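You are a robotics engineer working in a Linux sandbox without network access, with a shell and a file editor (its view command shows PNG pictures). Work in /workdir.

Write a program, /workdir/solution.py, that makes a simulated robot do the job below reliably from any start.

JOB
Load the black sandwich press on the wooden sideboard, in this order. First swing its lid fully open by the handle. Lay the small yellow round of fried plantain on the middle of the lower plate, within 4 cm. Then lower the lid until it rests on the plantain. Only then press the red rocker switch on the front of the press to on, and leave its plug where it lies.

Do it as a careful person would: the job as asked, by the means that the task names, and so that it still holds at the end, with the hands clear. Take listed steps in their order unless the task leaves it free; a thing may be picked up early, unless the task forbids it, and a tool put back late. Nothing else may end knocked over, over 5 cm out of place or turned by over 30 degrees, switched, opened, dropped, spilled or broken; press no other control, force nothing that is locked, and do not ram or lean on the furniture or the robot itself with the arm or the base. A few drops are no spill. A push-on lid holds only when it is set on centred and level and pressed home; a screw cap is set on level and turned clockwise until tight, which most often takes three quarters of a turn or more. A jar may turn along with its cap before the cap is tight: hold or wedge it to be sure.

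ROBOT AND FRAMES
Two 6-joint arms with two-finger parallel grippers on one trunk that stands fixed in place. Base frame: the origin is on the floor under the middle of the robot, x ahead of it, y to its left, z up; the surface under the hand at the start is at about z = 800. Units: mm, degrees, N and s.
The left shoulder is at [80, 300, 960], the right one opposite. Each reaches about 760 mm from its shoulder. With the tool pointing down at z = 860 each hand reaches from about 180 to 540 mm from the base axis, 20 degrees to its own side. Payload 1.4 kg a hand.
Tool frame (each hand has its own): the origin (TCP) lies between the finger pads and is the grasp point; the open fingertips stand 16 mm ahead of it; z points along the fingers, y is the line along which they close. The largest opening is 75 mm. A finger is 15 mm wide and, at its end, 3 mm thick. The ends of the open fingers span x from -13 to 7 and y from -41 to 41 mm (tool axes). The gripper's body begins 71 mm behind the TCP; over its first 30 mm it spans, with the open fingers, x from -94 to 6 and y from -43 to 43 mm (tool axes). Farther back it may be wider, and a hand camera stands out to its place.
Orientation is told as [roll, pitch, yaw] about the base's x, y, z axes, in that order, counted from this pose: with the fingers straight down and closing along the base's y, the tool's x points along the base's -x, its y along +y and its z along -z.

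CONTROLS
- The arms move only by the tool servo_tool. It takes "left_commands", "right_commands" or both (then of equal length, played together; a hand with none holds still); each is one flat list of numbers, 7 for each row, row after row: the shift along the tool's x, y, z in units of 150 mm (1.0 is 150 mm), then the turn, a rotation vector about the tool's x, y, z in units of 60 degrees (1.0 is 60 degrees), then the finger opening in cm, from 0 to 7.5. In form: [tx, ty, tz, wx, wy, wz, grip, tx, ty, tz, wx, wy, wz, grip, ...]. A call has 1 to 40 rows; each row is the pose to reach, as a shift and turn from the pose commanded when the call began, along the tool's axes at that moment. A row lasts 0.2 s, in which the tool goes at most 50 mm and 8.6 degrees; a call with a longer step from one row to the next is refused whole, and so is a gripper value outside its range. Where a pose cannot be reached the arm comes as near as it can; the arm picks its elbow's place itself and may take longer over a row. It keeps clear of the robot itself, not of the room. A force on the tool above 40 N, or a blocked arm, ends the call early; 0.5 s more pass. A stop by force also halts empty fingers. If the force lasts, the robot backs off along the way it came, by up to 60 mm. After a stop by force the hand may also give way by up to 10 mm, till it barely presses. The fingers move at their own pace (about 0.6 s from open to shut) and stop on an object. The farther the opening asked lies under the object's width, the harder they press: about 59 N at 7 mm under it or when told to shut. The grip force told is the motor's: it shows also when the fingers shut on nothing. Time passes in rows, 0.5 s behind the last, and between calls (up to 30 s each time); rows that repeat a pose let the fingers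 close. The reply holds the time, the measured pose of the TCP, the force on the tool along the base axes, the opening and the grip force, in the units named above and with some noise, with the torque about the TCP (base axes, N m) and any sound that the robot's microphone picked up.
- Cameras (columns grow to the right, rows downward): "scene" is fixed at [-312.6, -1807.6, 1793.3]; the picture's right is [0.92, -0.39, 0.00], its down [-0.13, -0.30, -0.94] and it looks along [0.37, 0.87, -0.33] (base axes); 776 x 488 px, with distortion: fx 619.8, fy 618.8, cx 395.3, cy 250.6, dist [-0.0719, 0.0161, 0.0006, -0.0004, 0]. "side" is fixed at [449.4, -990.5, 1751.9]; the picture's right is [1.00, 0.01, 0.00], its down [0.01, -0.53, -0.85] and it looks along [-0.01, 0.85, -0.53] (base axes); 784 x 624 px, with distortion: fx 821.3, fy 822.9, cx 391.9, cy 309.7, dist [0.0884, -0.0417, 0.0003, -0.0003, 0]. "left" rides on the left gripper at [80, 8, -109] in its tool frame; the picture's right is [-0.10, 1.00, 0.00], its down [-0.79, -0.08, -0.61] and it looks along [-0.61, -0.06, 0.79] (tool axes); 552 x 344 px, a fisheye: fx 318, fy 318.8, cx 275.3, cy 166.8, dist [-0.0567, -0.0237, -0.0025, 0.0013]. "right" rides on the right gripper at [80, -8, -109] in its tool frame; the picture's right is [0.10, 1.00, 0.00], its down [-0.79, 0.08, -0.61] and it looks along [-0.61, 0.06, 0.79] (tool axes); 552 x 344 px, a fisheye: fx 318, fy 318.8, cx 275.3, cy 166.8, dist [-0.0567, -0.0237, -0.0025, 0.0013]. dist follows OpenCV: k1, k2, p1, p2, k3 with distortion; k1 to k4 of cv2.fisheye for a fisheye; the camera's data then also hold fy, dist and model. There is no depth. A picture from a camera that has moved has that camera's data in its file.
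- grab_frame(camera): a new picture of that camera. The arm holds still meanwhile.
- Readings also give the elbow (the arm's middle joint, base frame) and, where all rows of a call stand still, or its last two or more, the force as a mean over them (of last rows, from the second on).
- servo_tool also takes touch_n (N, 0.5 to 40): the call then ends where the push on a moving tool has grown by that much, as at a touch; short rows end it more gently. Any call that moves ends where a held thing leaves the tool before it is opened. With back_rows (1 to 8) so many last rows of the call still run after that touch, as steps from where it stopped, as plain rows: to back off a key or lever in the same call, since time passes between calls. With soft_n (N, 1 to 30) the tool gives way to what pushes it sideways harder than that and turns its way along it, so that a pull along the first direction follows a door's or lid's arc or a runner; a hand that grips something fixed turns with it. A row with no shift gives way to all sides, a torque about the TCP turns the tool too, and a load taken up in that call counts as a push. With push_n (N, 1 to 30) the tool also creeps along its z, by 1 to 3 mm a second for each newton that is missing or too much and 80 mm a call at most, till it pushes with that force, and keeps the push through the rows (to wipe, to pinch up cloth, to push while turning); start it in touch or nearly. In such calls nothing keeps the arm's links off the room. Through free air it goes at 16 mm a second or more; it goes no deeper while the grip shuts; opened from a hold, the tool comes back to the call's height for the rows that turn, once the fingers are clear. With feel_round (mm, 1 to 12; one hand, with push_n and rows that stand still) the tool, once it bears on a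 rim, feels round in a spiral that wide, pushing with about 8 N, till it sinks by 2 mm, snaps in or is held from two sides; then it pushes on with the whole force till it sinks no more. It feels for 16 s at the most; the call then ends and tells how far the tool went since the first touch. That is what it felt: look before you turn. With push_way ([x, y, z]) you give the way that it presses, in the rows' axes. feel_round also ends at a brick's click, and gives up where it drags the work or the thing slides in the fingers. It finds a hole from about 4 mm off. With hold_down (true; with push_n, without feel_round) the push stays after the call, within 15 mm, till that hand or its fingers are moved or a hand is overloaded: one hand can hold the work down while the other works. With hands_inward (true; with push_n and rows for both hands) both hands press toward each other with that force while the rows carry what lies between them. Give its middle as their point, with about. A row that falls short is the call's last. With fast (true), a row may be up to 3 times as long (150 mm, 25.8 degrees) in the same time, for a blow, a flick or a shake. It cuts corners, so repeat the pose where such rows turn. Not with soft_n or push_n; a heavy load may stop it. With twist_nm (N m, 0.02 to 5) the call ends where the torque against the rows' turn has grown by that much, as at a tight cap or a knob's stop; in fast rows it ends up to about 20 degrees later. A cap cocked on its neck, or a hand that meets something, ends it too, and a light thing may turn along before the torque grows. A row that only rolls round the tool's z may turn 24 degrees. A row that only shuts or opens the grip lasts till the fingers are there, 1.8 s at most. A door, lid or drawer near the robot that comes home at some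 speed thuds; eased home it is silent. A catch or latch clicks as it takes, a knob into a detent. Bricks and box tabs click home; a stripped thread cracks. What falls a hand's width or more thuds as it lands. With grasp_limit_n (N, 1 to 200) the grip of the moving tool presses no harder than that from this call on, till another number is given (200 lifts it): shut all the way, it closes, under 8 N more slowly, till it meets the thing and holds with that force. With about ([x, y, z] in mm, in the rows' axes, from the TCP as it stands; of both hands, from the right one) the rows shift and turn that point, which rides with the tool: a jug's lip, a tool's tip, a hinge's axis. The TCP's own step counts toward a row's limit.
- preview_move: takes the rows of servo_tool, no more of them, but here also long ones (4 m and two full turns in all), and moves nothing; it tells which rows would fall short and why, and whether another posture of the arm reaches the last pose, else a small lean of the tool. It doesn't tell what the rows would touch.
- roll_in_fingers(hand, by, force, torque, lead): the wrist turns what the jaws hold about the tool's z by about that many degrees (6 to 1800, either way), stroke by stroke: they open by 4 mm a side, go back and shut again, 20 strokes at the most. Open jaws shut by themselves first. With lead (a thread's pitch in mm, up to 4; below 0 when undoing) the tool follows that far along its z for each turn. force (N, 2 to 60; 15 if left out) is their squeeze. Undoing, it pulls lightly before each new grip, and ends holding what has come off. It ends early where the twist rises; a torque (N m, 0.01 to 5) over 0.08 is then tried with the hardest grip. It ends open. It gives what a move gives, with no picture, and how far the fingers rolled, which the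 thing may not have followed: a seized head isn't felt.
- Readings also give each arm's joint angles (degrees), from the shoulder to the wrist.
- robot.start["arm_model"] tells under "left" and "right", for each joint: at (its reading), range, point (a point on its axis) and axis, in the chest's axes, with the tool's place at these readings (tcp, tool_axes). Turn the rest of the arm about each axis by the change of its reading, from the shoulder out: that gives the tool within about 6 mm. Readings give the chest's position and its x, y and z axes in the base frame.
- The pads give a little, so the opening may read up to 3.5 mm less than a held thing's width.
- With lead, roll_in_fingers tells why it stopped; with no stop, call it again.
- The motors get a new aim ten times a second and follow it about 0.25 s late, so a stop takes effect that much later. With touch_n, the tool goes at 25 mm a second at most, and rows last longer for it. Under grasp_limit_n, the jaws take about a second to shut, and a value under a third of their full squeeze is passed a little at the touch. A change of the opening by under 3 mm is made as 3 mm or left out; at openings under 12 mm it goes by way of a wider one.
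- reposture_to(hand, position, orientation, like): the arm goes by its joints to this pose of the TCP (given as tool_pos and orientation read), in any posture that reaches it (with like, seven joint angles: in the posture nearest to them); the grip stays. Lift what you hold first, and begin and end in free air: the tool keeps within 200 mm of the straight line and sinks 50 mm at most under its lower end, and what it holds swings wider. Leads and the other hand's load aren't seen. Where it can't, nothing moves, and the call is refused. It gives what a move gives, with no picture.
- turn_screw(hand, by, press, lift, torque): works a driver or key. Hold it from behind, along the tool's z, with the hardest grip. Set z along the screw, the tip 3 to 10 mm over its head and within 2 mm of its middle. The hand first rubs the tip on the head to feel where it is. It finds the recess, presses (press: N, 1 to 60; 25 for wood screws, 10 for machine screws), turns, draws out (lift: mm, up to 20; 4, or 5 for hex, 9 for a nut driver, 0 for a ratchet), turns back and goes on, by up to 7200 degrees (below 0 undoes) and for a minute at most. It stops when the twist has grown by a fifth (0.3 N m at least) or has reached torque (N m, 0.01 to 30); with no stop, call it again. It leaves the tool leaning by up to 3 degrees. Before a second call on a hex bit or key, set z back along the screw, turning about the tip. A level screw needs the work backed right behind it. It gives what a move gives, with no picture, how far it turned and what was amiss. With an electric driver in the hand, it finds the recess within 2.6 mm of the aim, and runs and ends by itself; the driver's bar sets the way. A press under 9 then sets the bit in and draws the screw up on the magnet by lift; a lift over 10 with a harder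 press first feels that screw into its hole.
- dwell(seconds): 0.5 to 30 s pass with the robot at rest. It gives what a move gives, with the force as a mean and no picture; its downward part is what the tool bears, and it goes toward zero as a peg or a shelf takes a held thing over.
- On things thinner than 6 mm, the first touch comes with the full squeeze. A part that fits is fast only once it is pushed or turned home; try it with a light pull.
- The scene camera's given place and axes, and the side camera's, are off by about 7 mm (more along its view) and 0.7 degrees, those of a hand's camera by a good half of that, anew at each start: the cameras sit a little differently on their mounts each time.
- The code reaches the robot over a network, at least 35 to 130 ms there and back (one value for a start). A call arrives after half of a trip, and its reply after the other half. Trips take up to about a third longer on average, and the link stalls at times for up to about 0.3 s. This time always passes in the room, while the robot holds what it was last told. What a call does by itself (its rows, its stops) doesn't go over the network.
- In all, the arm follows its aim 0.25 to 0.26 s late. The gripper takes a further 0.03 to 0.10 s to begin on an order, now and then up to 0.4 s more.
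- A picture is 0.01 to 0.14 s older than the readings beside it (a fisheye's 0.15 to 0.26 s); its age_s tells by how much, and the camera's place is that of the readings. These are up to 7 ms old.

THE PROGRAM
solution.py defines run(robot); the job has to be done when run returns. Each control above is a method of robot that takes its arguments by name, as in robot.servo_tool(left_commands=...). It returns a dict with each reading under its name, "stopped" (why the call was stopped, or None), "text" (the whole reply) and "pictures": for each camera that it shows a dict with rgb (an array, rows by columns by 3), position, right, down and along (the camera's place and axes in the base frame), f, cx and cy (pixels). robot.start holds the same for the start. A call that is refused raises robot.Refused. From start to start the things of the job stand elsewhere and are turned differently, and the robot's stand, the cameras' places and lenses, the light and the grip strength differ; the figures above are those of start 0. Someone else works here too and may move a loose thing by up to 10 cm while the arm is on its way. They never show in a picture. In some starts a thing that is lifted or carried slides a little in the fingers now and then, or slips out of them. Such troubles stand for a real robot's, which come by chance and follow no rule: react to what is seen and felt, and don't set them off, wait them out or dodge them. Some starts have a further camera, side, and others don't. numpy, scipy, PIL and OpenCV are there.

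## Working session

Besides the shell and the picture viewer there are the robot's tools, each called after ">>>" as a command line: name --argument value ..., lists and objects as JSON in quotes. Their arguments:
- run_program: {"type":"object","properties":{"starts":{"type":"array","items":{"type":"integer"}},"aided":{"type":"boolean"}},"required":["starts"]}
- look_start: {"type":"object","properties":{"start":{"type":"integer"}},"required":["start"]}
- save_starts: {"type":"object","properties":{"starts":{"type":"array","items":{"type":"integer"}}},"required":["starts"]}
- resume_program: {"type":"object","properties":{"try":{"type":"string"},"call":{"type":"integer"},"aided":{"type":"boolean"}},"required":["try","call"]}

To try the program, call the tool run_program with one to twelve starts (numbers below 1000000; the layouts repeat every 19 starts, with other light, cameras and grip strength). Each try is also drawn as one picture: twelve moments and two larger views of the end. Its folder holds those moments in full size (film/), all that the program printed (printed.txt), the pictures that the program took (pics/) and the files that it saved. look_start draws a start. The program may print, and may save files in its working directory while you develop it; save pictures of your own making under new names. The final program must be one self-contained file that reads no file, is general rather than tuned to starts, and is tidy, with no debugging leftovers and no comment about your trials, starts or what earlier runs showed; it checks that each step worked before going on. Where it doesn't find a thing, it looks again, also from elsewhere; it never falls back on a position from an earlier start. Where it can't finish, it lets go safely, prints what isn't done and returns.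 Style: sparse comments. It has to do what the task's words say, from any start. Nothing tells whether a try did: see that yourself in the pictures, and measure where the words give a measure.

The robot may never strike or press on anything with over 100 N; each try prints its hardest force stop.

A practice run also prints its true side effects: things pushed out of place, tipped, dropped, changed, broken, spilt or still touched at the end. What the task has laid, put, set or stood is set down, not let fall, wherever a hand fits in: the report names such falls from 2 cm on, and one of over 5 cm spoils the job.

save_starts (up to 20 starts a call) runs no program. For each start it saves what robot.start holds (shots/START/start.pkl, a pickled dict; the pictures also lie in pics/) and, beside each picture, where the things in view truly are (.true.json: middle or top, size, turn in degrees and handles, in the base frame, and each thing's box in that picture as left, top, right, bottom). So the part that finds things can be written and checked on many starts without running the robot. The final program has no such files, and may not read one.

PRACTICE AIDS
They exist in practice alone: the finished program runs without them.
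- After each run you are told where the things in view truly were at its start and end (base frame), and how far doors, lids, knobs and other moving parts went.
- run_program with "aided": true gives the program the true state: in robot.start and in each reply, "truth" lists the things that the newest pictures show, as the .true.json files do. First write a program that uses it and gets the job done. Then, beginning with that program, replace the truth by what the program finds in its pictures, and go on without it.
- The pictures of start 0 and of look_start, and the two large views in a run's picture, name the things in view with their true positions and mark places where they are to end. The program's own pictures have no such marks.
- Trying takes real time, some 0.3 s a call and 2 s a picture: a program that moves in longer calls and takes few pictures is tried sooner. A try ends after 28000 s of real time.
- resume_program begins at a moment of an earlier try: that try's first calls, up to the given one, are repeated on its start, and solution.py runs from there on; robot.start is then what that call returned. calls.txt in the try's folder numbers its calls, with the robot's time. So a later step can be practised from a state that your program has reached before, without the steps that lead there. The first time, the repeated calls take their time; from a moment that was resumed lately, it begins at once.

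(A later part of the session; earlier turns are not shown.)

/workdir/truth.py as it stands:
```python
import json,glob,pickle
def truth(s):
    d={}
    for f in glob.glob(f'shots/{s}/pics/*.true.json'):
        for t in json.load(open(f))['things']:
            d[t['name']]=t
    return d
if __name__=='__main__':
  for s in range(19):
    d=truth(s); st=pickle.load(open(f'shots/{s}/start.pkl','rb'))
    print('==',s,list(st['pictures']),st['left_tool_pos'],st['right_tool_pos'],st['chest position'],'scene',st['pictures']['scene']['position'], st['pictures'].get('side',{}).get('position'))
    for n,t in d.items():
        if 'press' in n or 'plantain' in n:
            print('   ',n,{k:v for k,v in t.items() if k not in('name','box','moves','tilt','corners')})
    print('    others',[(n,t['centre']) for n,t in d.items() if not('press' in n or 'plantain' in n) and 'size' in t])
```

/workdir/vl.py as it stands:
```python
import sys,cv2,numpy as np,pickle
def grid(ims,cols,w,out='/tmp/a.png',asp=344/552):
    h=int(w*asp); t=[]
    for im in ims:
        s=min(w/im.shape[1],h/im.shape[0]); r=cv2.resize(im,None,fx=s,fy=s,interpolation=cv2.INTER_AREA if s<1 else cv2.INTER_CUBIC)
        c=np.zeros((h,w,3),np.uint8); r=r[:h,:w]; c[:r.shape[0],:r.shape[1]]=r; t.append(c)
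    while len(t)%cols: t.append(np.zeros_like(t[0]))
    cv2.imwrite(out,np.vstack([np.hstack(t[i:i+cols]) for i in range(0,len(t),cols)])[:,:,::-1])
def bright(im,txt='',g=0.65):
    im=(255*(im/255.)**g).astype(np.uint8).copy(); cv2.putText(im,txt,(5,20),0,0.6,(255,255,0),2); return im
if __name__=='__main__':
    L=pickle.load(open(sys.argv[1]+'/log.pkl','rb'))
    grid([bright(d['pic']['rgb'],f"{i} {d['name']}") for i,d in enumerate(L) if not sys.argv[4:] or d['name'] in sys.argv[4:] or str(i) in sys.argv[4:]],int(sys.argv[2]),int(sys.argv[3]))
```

View /tmp/a1.png

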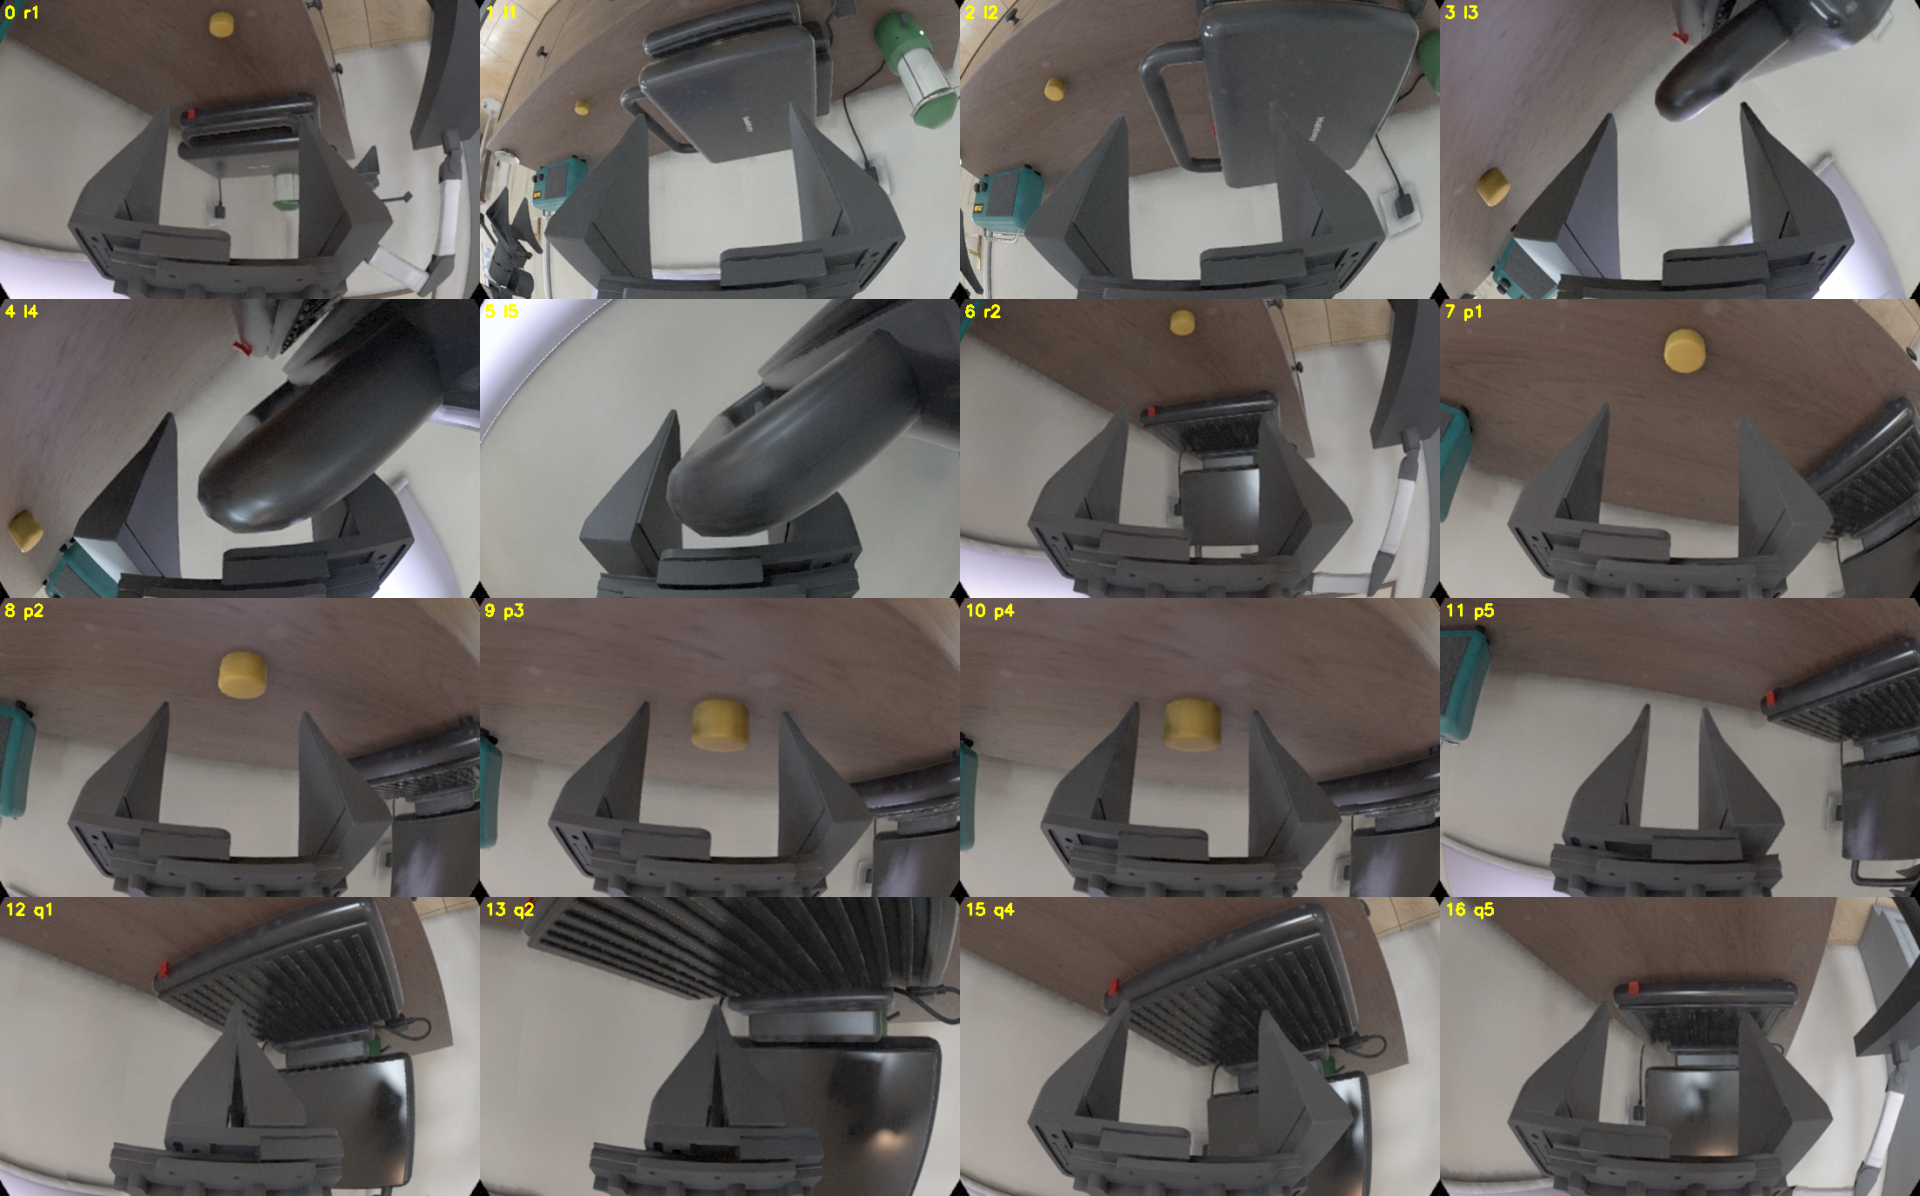

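View /tmp/a2.png

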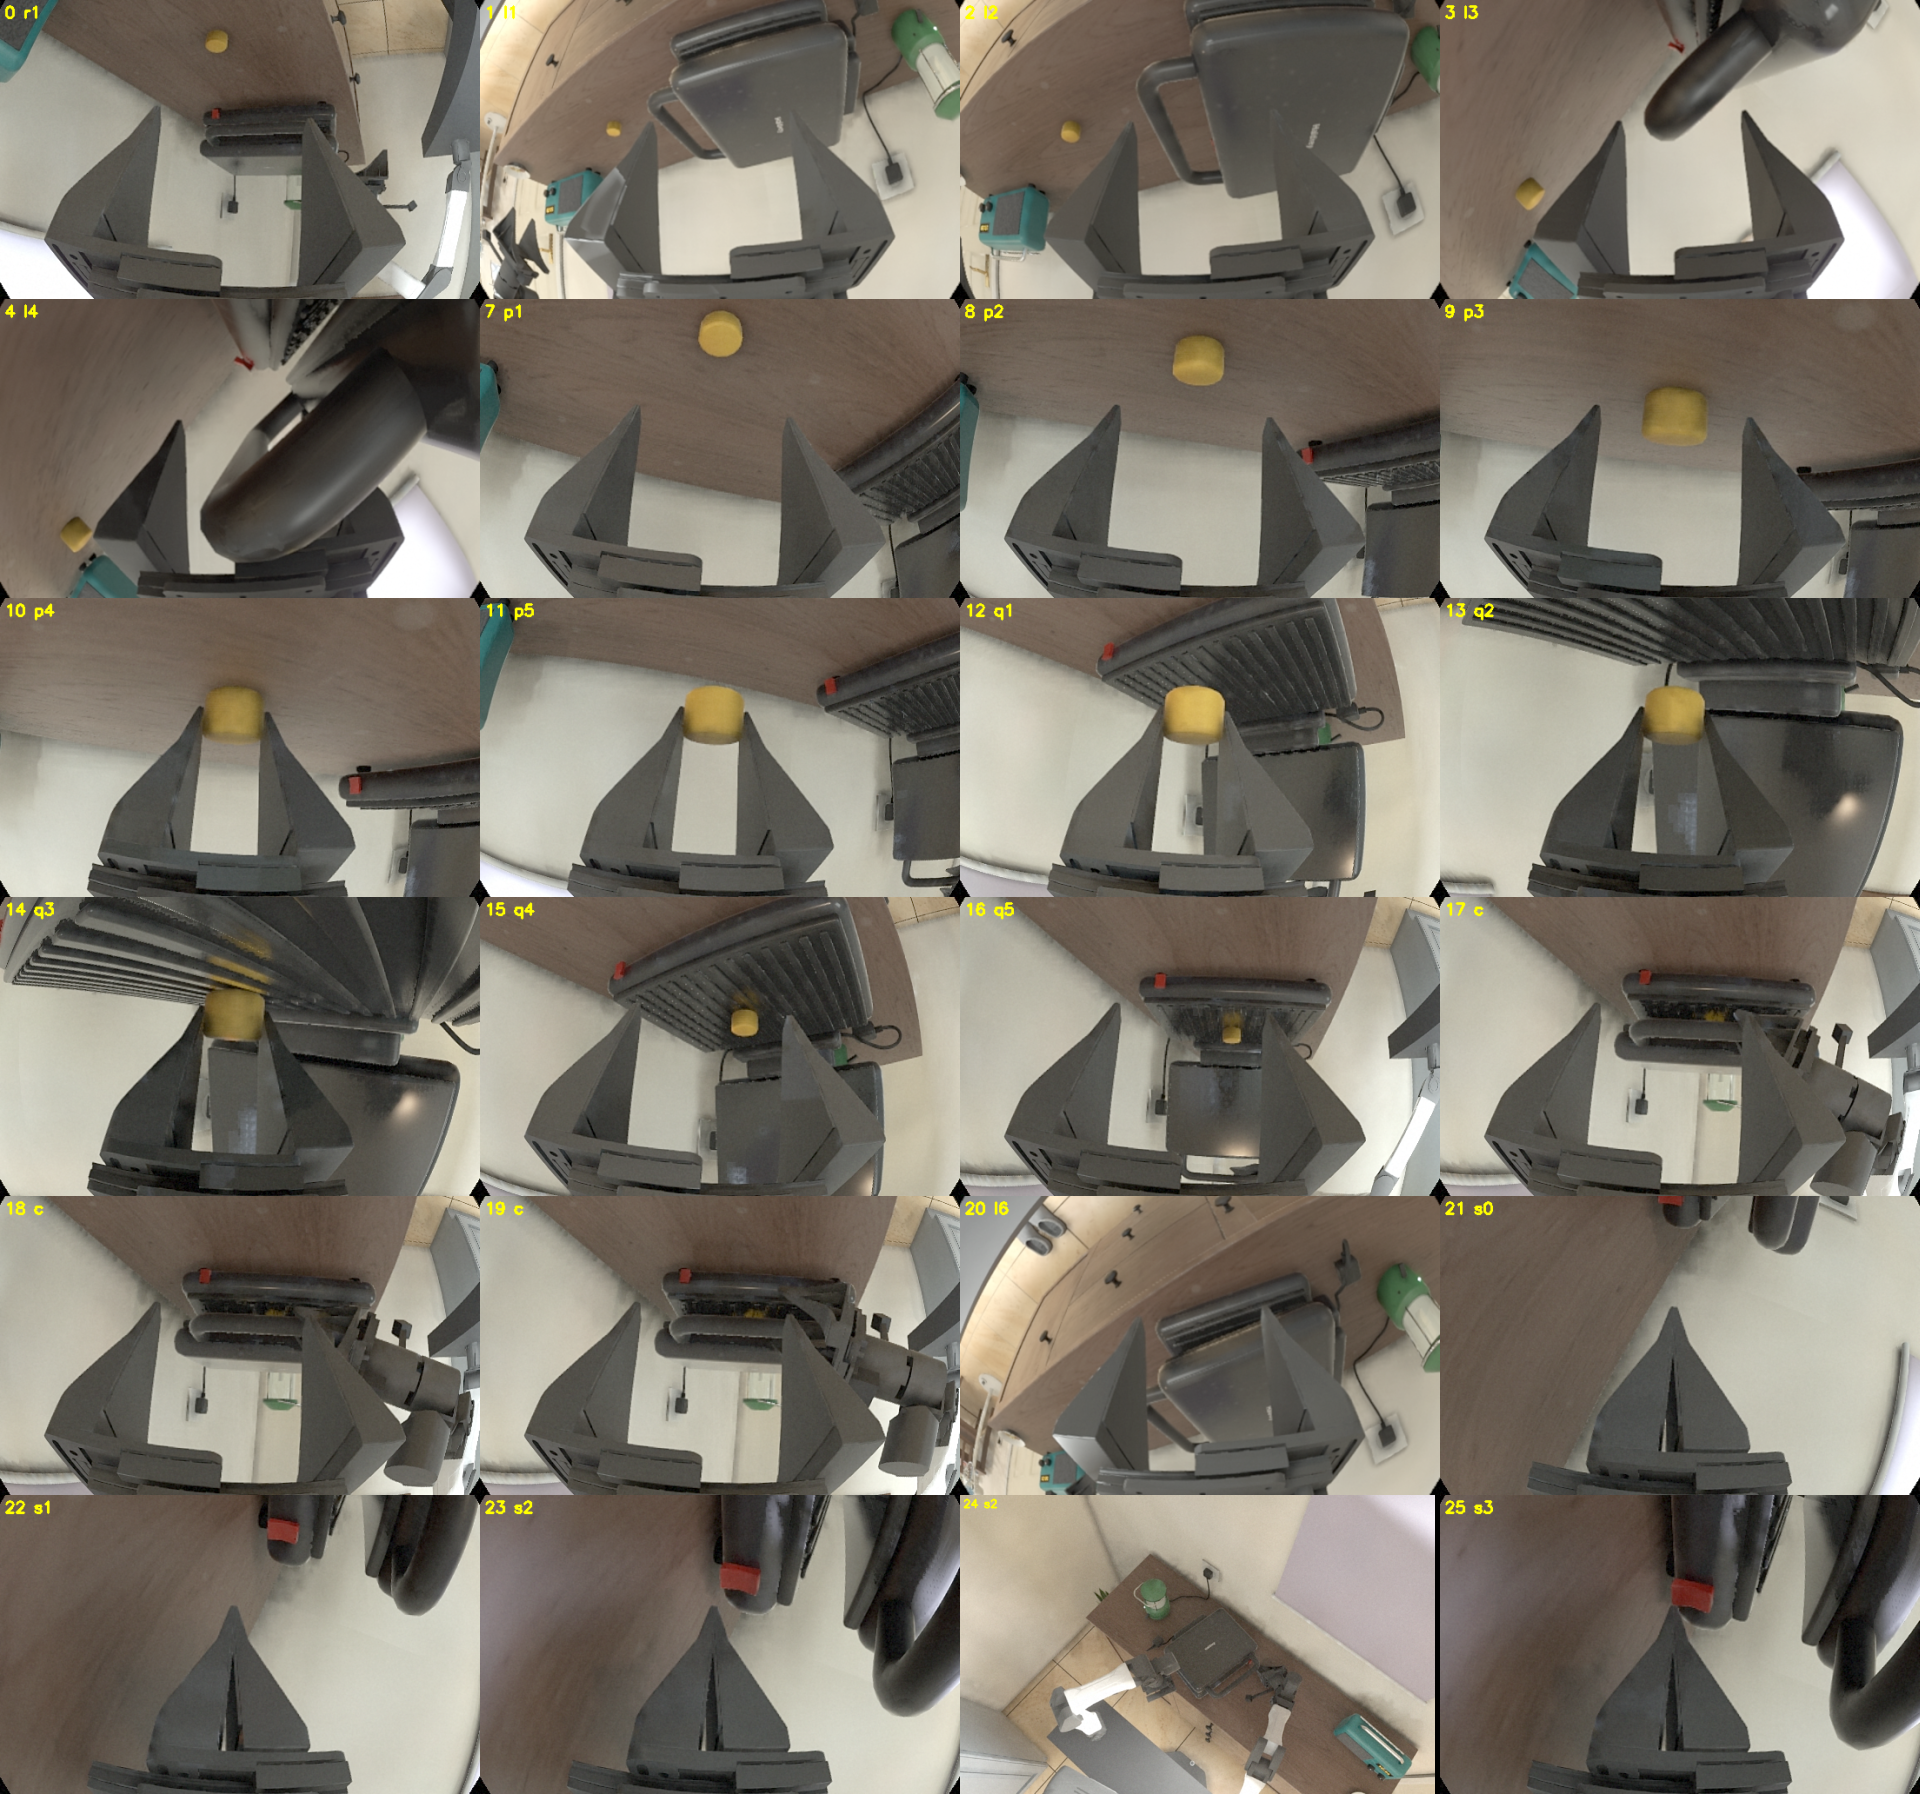

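```bash
cd /workdir && python3 -c "
import pickle,json
L=pickle.load(open('runs/009_start15/log.pkl','rb'))
for i in (0,16,25):
  t=L[i]['truth']
  for x in (t['things'] if isinstance(t,dict) else t):
    if 'press' in x['name'] or 'plant' in x['name']: print(L[i]['name'],x)
print({k:v for k,v in L[0]['pic'].items() if k!='rgb'})
for d in L:
  t=d['truth']; t=t['things'] if isinstance(t,dict) else t
  print(d['name'],[(x['centre'],x['yaw']) for x in t if x['name']=='sandwich press'],[x['now'] for x in t if x['name']=='sandwich press plate'])
"; cat col.py | head -70; cat mock.py
```

```text
r1 {'name': 'sandwich press plate', 'centre': [572.0, 163.0, 893.0], 'handles': [[544.0, 5.0, 885.0]], 'moves': 'turns', 'axis': [-0.98, 0.17, 0.0], 'pivot': [597.0, 301.0, 871.0], 'now': -0.0, 'shut_open': [0.0, 100.0]}
r1 {'name': 'fried plantain round', 'centre': [535.0, -167.0, 811.0], 'size': [32.0, 32.0, 22.0], 'yaw': 1.0, 'tilt': 0, 'foot_top_z': [800.0, 822.0]}
r1 {'name': 'sandwich press switch', 'centre': [661.0, 31.0, 828.0], 'handles': [[660.0, 29.0, 821.0]], 'moves': 'turns', 'axis': [0.98, -0.17, 0.0], 'pivot': [661.0, 33.0, 828.0], 'now': -7.0, 'shut_open': [-7.0, 7.0]}
r1 {'name': 'sandwich press plug', 'centre': [479.0, 370.0, 821.0], 'size': [36.0, 40.0, 43.0], 'yaw': -90.0, 'tilt': 3, 'foot_top_z': [799.0, 844.0]}
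r1 {'name': 'sandwich press cord', 'centre': [503.0, 344.0, 837.0], 'corners': [[416.0, 366.0, 859.0], [607.0, 314.0, 814.0], [609.0, 323.0, 804.0], [416.0, 374.0, 840.0]], 'top_z': 874.0}
r1 {'name': 'sandwich press', 'centre': [576.0, 185.0, 834.0], 'size': [300.0, 263.0, 67.0], 'yaw': -10.0, 'tilt': 0, 'foot_top_z': [800.0, 867.0]}
q5 {'name': 'sandwich press plate', 'centre': [605.0, 346.0, 1006.0], 'handles': [[608.0, 366.0, 1165.0]], 'moves': 'turns', 'axis': [-0.98, 0.17, 0.0], 'pivot': [597.0, 301.0, 871.0], 'now': 100.0, 'shut_open': [0.0, 100.0]}
q5 {'name': 'fried plantain round', 'centre': [579.0, 170.0, 869.0], 'size': [32.0, 32.0, 22.0], 'yaw': 28.0, 'tilt': 0, 'foot_top_z': [858.0, 880.0]}
q5 {'name': 'second sandwich press plate', 'top': [573.0, 169.0, 858.0], 'size': [250.0, 179.0], 'yaw': -10.0}
q5 {'name': 'sandwich press switch', 'centre': [661.0, 32.0, 828.0], 'handles': [[661.0, 29.0, 821.0]], 'moves': 'turns', 'axis': [0.98, -0.17, 0.0], 'pivot': [661.0, 33.0, 828.0], 'now': -7.0, 'shut_open': [-7.0, 7.0]}
q5 {'name': 'sandwich press cord', 'centre': [503.0, 344.0, 837.0], 'corners': [[416.0, 366.0, 859.0], [607.0, 314.0, 814.0], [609.0, 323.0, 804.0], [416.0, 374.0, 840.0]], 'top_z': 874.0}
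q5 {'name': 'sandwich press plug', 'centre': [479.0, 370.0, 821.0], 'size': [36.0, 40.0, 43.0], 'yaw': -90.0, 'tilt': 3, 'foot_top_z': [799.0, 844.0]}
q5 {'name': 'sandwich press', 'centre': [576.0, 186.0, 834.0], 'size': [300.0, 263.0, 67.0], 'yaw': -10.0, 'tilt': 0, 'foot_top_z': [800.0, 867.0]}
s3 {'name': 'sandwich press plate', 'centre': [568.0, 161.0, 906.0], 'handles': [[533.0, 4.0, 913.0]], 'moves': 'turns', 'axis': [-0.98, 0.22, 0.0], 'pivot': [598.0, 296.0, 871.0], 'now': 5.3, 'shut_open': [0.0, 100.0]}
s3 {'name': 'fried plantain round', 'centre': [574.0, 165.0, 869.0], 'size': [32.0, 32.0, 22.0], 'yaw': 26.0, 'tilt': 4, 'foot_top_z': [857.0, 882.0]}
s3 {'name': 'second sandwich press plate', 'top': [569.0, 164.0, 858.0], 'size': [250.0, 179.0], 'yaw': -13.0}
s3 {'name': 'sandwich press switch', 'centre': [650.0, 23.0, 828.0], 'handles': [[649.0, 21.0, 821.0]], 'moves': 'turns', 'axis': [0.98, -0.22, 0.0], 'pivot': [650.0, 25.0, 828.0], 'now': -7.0, 'shut_open': [-7.0, 7.0]}
s3 {'name': 'sandwich press', 'centre': [572.0, 181.0, 834.0], 'size': [300.0, 263.0, 67.0], 'yaw': -13.0, 'tilt': 0, 'foot_top_z': [800.0, 867.0]}
s3 {'name': 'sandwich press cord', 'centre': [506.0, 342.0, 839.0], 'corners': [[418.0, 369.0, 858.0], [609.0, 308.0, 814.0], [611.0, 317.0, 804.0], [419.0, 374.0, 844.0]], 'top_z': 877.0}
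s3 {'name': 'sandwich press plug', 'centre': [480.0, 370.0, 821.0], 'size': [36.0, 40.0, 43.0], 'yaw': -90.0, 'tilt': 1, 'foot_top_z': [800.0, 843.0]}
{'position': array([ 340.6, -434.3, 1070.5]), 'right': array([-0.8854,  0.4616, -0.0556]), 'down': array([0.086 , 0.2801, 0.9561]), 'along': array([ 0.4569,  0.8417, -0.2877]), 'f': 318.0, 'cx': 275.3, 'cy': 166.8, 'fy': 318.8, 'dist': array([-0.0567, -0.0237, -0.0025,  0.0013]), 'model': 'fisheye', 'age_s': 0.243}
r1 [([576.0, 185.0, 834.0], -10.0)] [-0.0]
l1 [([576.0, 185.0, 834.0], -10.0)] [-0.0]
l2 [([576.0, 185.0, 834.0], -10.0)] [-0.0]
l3 [([576.0, 185.0, 834.0], -10.0)] [-0.0]
l4 [([576.0, 185.0, 834.0], -10.0)] [-0.0]
l5 [([576.0, 186.0, 834.0], -10.0)] [100.0]
r2 [([576.0, 186.0, 834.0], -10.0)] [100.0]
p1 [([576.0, 186.0, 834.0], -10.0)] [100.0]
p2 [([576.0, 186.0, 834.0], -10.0)] [100.0]
p3 [([576.0, 186.0, 834.0], -10.0)] [100.0]
p4 [([576.0, 186.0, 834.0], -10.0)] [100.0]
p5 [([576.0, 186.0, 834.0], -10.0)] [100.0]
q1 [([576.0, 186.0, 834.0], -10.0)] [100.0]
q2 [([576.0, 186.0, 834.0], -10.0)] [100.0]
q3 [([576.0, 186.0, 834.0], -10.0)] [100.0]
q4 [([576.0, 186.0, 834.0], -10.0)] [100.0]
q5 [([576.0, 186.0, 834.0], -10.0)] [100.0]
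c [([572.0, 181.0, 834.0], -12.0)] [6.0]
c [([572.0, 181.0, 834.0], -12.0)] [5.1]
c [([572.0, 181.0, 834.0], -13.0)] [5.5]
l6 [([572.0, 181.0, 834.0], -13.0)] [5.3]
s0 [([572.0, 181.0, 834.0], -13.0)] [5.3]
s1 [([572.0, 181.0, 834.0], -13.0)] [5.3]
s2 [([572.0, 181.0, 834.0], -13.0)] [5.3]
s2 [([572.0, 181.0, 834.0], -13.0)] [5.3]
s3 [([572.0, 181.0, 834.0], -13.0)] [5.3]
s5 [([572.0, 181.0, 834.0], -13.0)] [5.3]
from lib1 import *
import types
ST=pickle.load(open('shots/0/start.pkl','rb')); RB=types.SimpleNamespace(start=ST)
def gripper(op,cy):
    P=[]
    for z in np.arange(16,-66,-4.):
        xm=np.interp(-z,[-16,0,25,45,66],[-8,-20,-48,-94,-94]); t=np.interp(-z,[-16,0,55],[3,6,30])
        for x in np.linspace(xm,7,6):
            tt=np.interp(x,[xm,7],[min(t,8),t])
            for s in(-1,1): P+=[[x,s*op/2,z,0],[x,s*(op/2+tt),z,0]]
    for z in(-71,-86,-101):
        for x in np.linspace(-94,6,7):
            for y in np.linspace(-45,45,5): P.append([x,y,z,0])
    for z in np.arange(-100,-201,-15): P.append([-44,0,z,30])
    for x in np.arange(-15,80,10): P.append([x,cy,-120,7])
    P.append([90,cy,-120,19])
    return np.array(P,float)
def box(P,lo,hi,r):
    c=(np.array(lo)+hi)/2; h=(np.array(hi)-lo)/2-r; d=abs(P-c)-h
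    return np.linalg.norm(np.maximum(d,0),axis=1)+np.minimum(d.max(1),0)-r
def seg(P,a,b,r):
    a=np.array(a,float);d=b-a; t=np.clip((P-a)@d/(d@d),0,1); return np.linalg.norm(P-a-t[:,None]*d,axis=1)-r
def sdf(P,a):
    Q=P@rx(-a)
    return dict(table=P[:,2]+71,base=np.minimum(box(P,[-150,-250,-63],[150,-18,-23],16),box(P,[-138,-238,-30],[138,-30,-13],2)),lid=box(Q,[-150,-250,0],[150,-18,44],17),
      bar=np.minimum.reduce([seg(Q,[-90,-301,14],[90,-301,14],11),seg(Q,[90,-301,14],[107,-285,14],11),seg(Q,[107,-285,14],[107,-240,14],11),seg(Q,[-90,-301,14],[-107,-285,14],11),seg(Q,[-107,-285,14],[-107,-240,14],11)]))
def hand_pts(A,q,G):
    p,R,P,X=A.chain(q); W=G[:,:3]@R.T+p; r=G[:,3]
    sg=1 if A.side=='left' else -1
    E=[P[4]+sg*X[4]*k for k in(10,30,40)]+[P[3]]+[P[2]+(P[3]-P[2])*k for k in(.2,.4,.6,.8)]
    return np.vstack([W,E]),np.r_[r,[34]*4,[30]*4]
if __name__=='__main__':
    A=Arm(RB,'right'); G=gripper(0,-8); Rp=rz(-10)
    for px,py in [(497,201),(497,301),(547,251),(597,251),(597,301)]:
        o=np.array([px,py,871.]); res=[]
        for head in range(30,91,10):
          for dip in range(10,56,5):
            for roll in (-120,-105,-90,-75,-60,-45,-30,0,30,45,60,75,90,105,120):
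                R=aim(head,dip,roll); tips=np.array([[x,y,16] for x in(-8,7) for y in(-3,3)]); k=np.argmax(tips@R.T@Rp[:,1])
                p=o+Rp@[110,-255,-50]-R@tips[k]
                q,m=A.ik(p,R,[0,40,80,10,60,np.clip(roll,-100,100)])
                if m<5 or q[2]<20: continue
                W,r=hand_pts(A,q,G); d=sdf((W-o)@Rp,5); d['wall']=px+207-W[:,0]
                far=np.linalg.norm(W-(p+R@tips[k]),axis=1)>28
                c={n:(v-r)[far].min() for n,v in d.items()}
                res.append((min(c.values()),head,dip,roll,q,c))
        res.sort(key=lambda r:-r[0]); print(px,py)
        for r in res[:5]: print('  ',round(r[0]),r[1:4],np.round(r[4]),{k:round(v) for k,v in r[5].items()})
        c=o+Rp@[0,-134,-1]; h=np.degrees(np.arctan2(c[1]+300,c[0]-60))
        print('  plate',[(d,np.round(A.ik(c,aim(h,d),[h,60,40,30,90,0])[0][2]),round(A.ik(c,aim(h,d),[h,60,40,30,90,0])[1])) for d in(50,45,40,35,30,25)])
import pickle,sys,numpy as np,json,importlib
from truth import truth
import solution as S
from scipy.spatial.transform import Rotation as Rot
class Mock:
    Refused=Exception
    def __init__(s,n):
        s.start=pickle.load(open(f'shots/{n}/start.pkl','rb')); s.start['truth']=list(truth(n).values()); s.st=dict(s.start)
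        s.arms={h:S.Arm(s,h) for h in('left','right')}
    def servo_tool(s,left_commands=None,right_commands=None,**k):
        for h,c in(('left',left_commands),('right',right_commands)):
            if c is None: continue
            a=s.arms[h]; c=np.array(c).reshape(-1,7); p,R=a.p,a.R
            for r in c: a.p=p+R@r[:3]*150; a.R=R@S.expm(r[3:6]*60); a.q=a.ik(a.p,a.R)[0]
            s.st[h+'_tool_pos']=a.p; s.st[h+'_orientation']=Rot.from_matrix(a.R@S.DOWN.T).as_euler('xyz',degrees=True); s.st[h+'_joint angles']=np.insert(a.q,2,0)
        return dict(s.st)
    def grab_frame(s,camera): return dict(s.start)
    def dwell(s,seconds): return dict(s.st)
S.run(Mock(int(sys.argv[1])))
```

```bash
cd /workdir && python3 -c "
import pickle,cv2,numpy as np
from vl import *
L=pickle.load(open('runs/009_start15/log.pkl','rb'))
D={d['name']:d for d in L}
grid([bright(D[n]['pic']['rgb'][::-1,::-1],n,0.55) for n in ('l1','l2','q4','s2')],2,1000)
"
```

```text
(no output)
```

View /tmp/a.png

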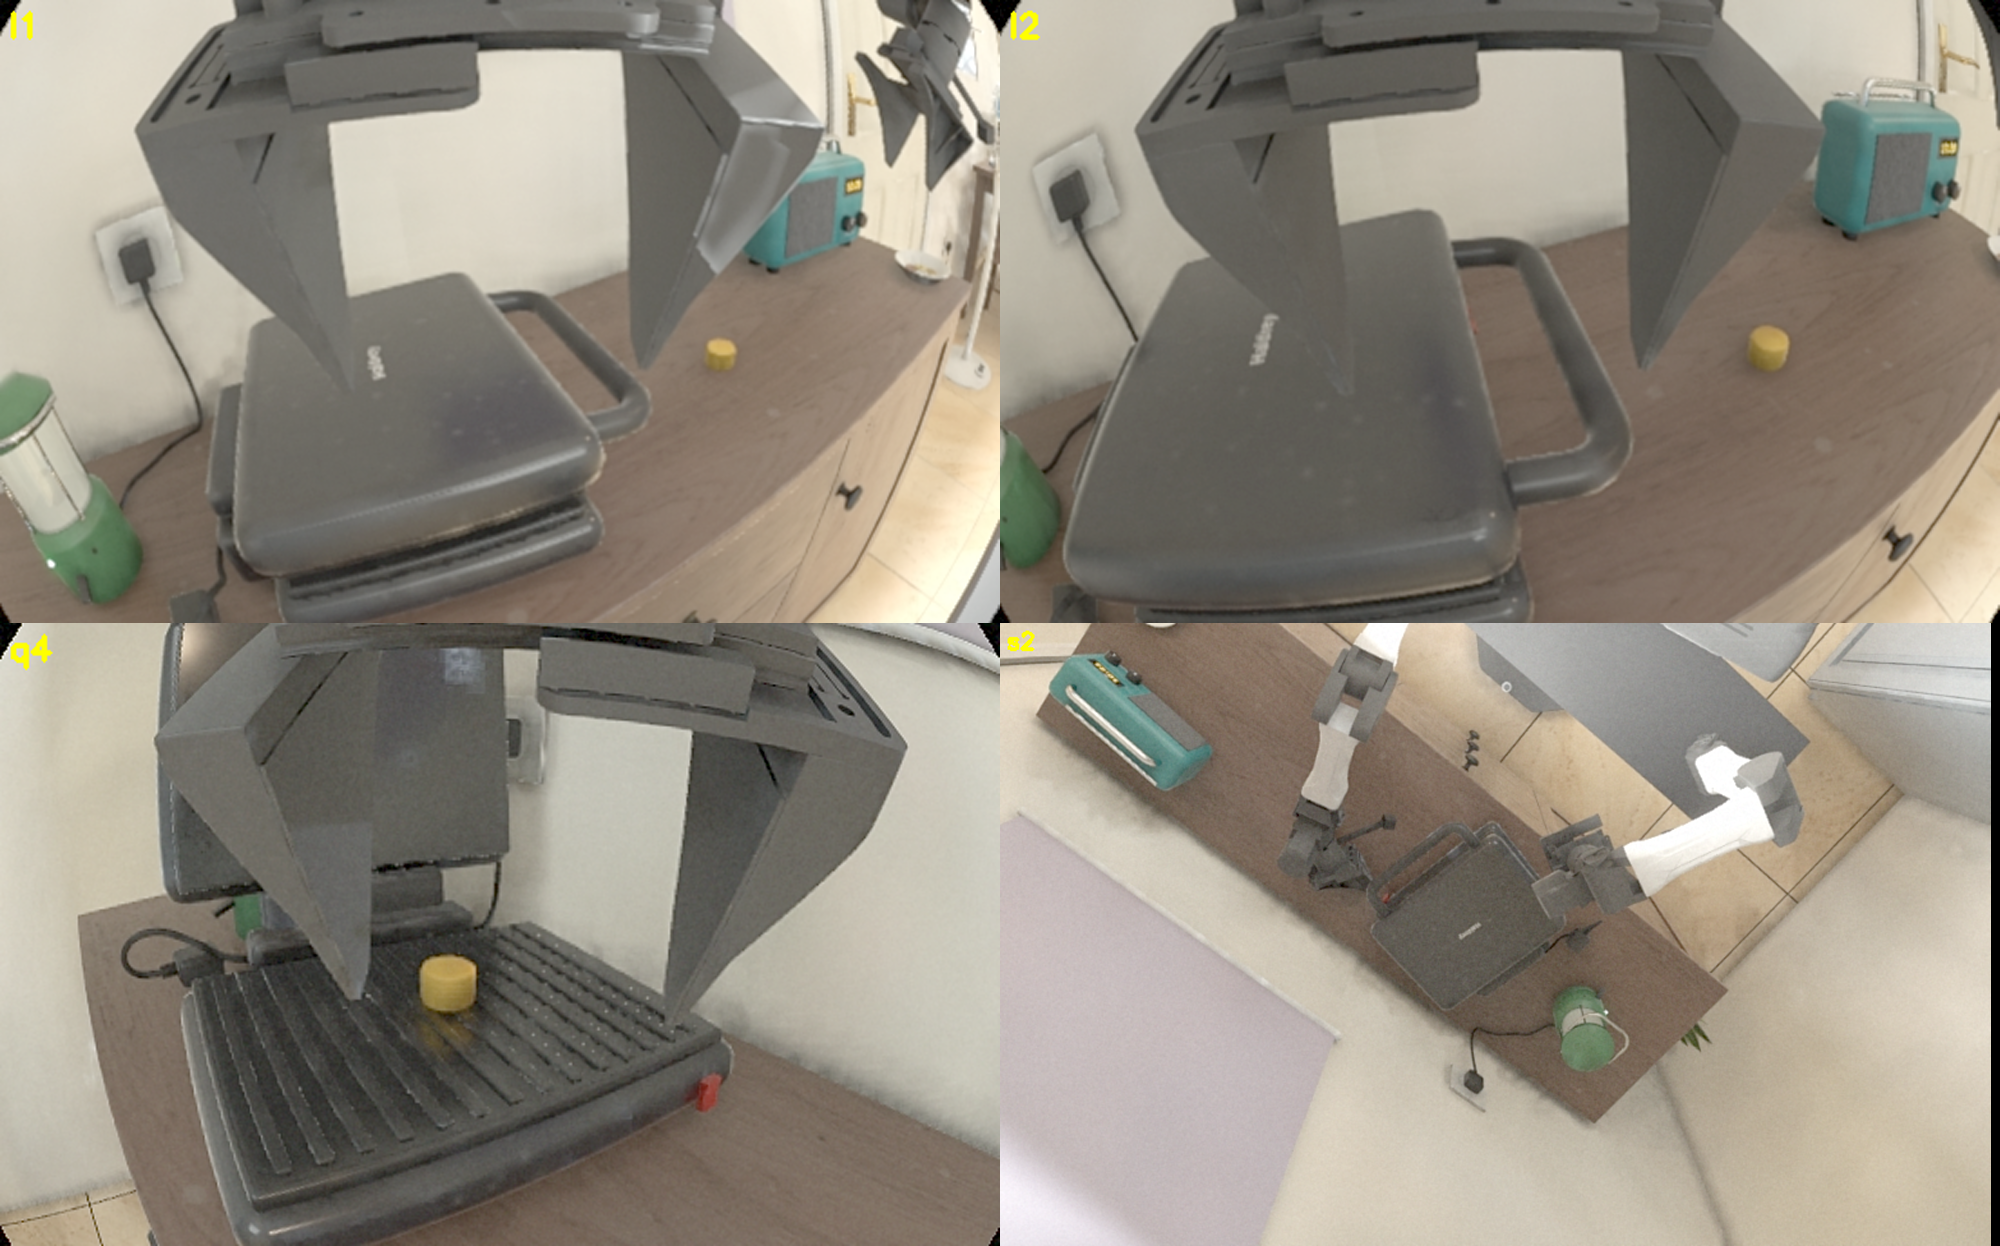

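```bash
cd /workdir && cat > t1.py <<'E'
import pickle,cv2,numpy as np
from vl import *
ims=[]
for s in (15,18,7,16,4):
    L=pickle.load(open(f'runs/009_start{s}/log.pkl','rb')); D={d['name']:d for d in L if d['cam']!='scene'}
    for n in('l1','l3','q1','s1'):
        im=cv2.GaussianBlur(D[n]['pic']['rgb'].astype(np.float32),(0,0),0.8)+3
        ref=np.median(im[305:335,220:330].reshape(-1,3),0)
        x=np.log(im/ref)
        c=x[...,0]-x[...,2]*0.5-x[...,1]*0.5; l=x.mean(-1)
        o=np.stack([np.clip(c/0.5+0.2,0,1),np.clip(l/1.6+0.3,0,1)*0.7,np.zeros_like(c)],-1)
        ims.append(bright((o*255).astype(np.uint8),f'{s} {n} {ref.astype(int)}',1))
grid(ims,4,480)
E
python3 t1.py
```

```text
(no output)
```

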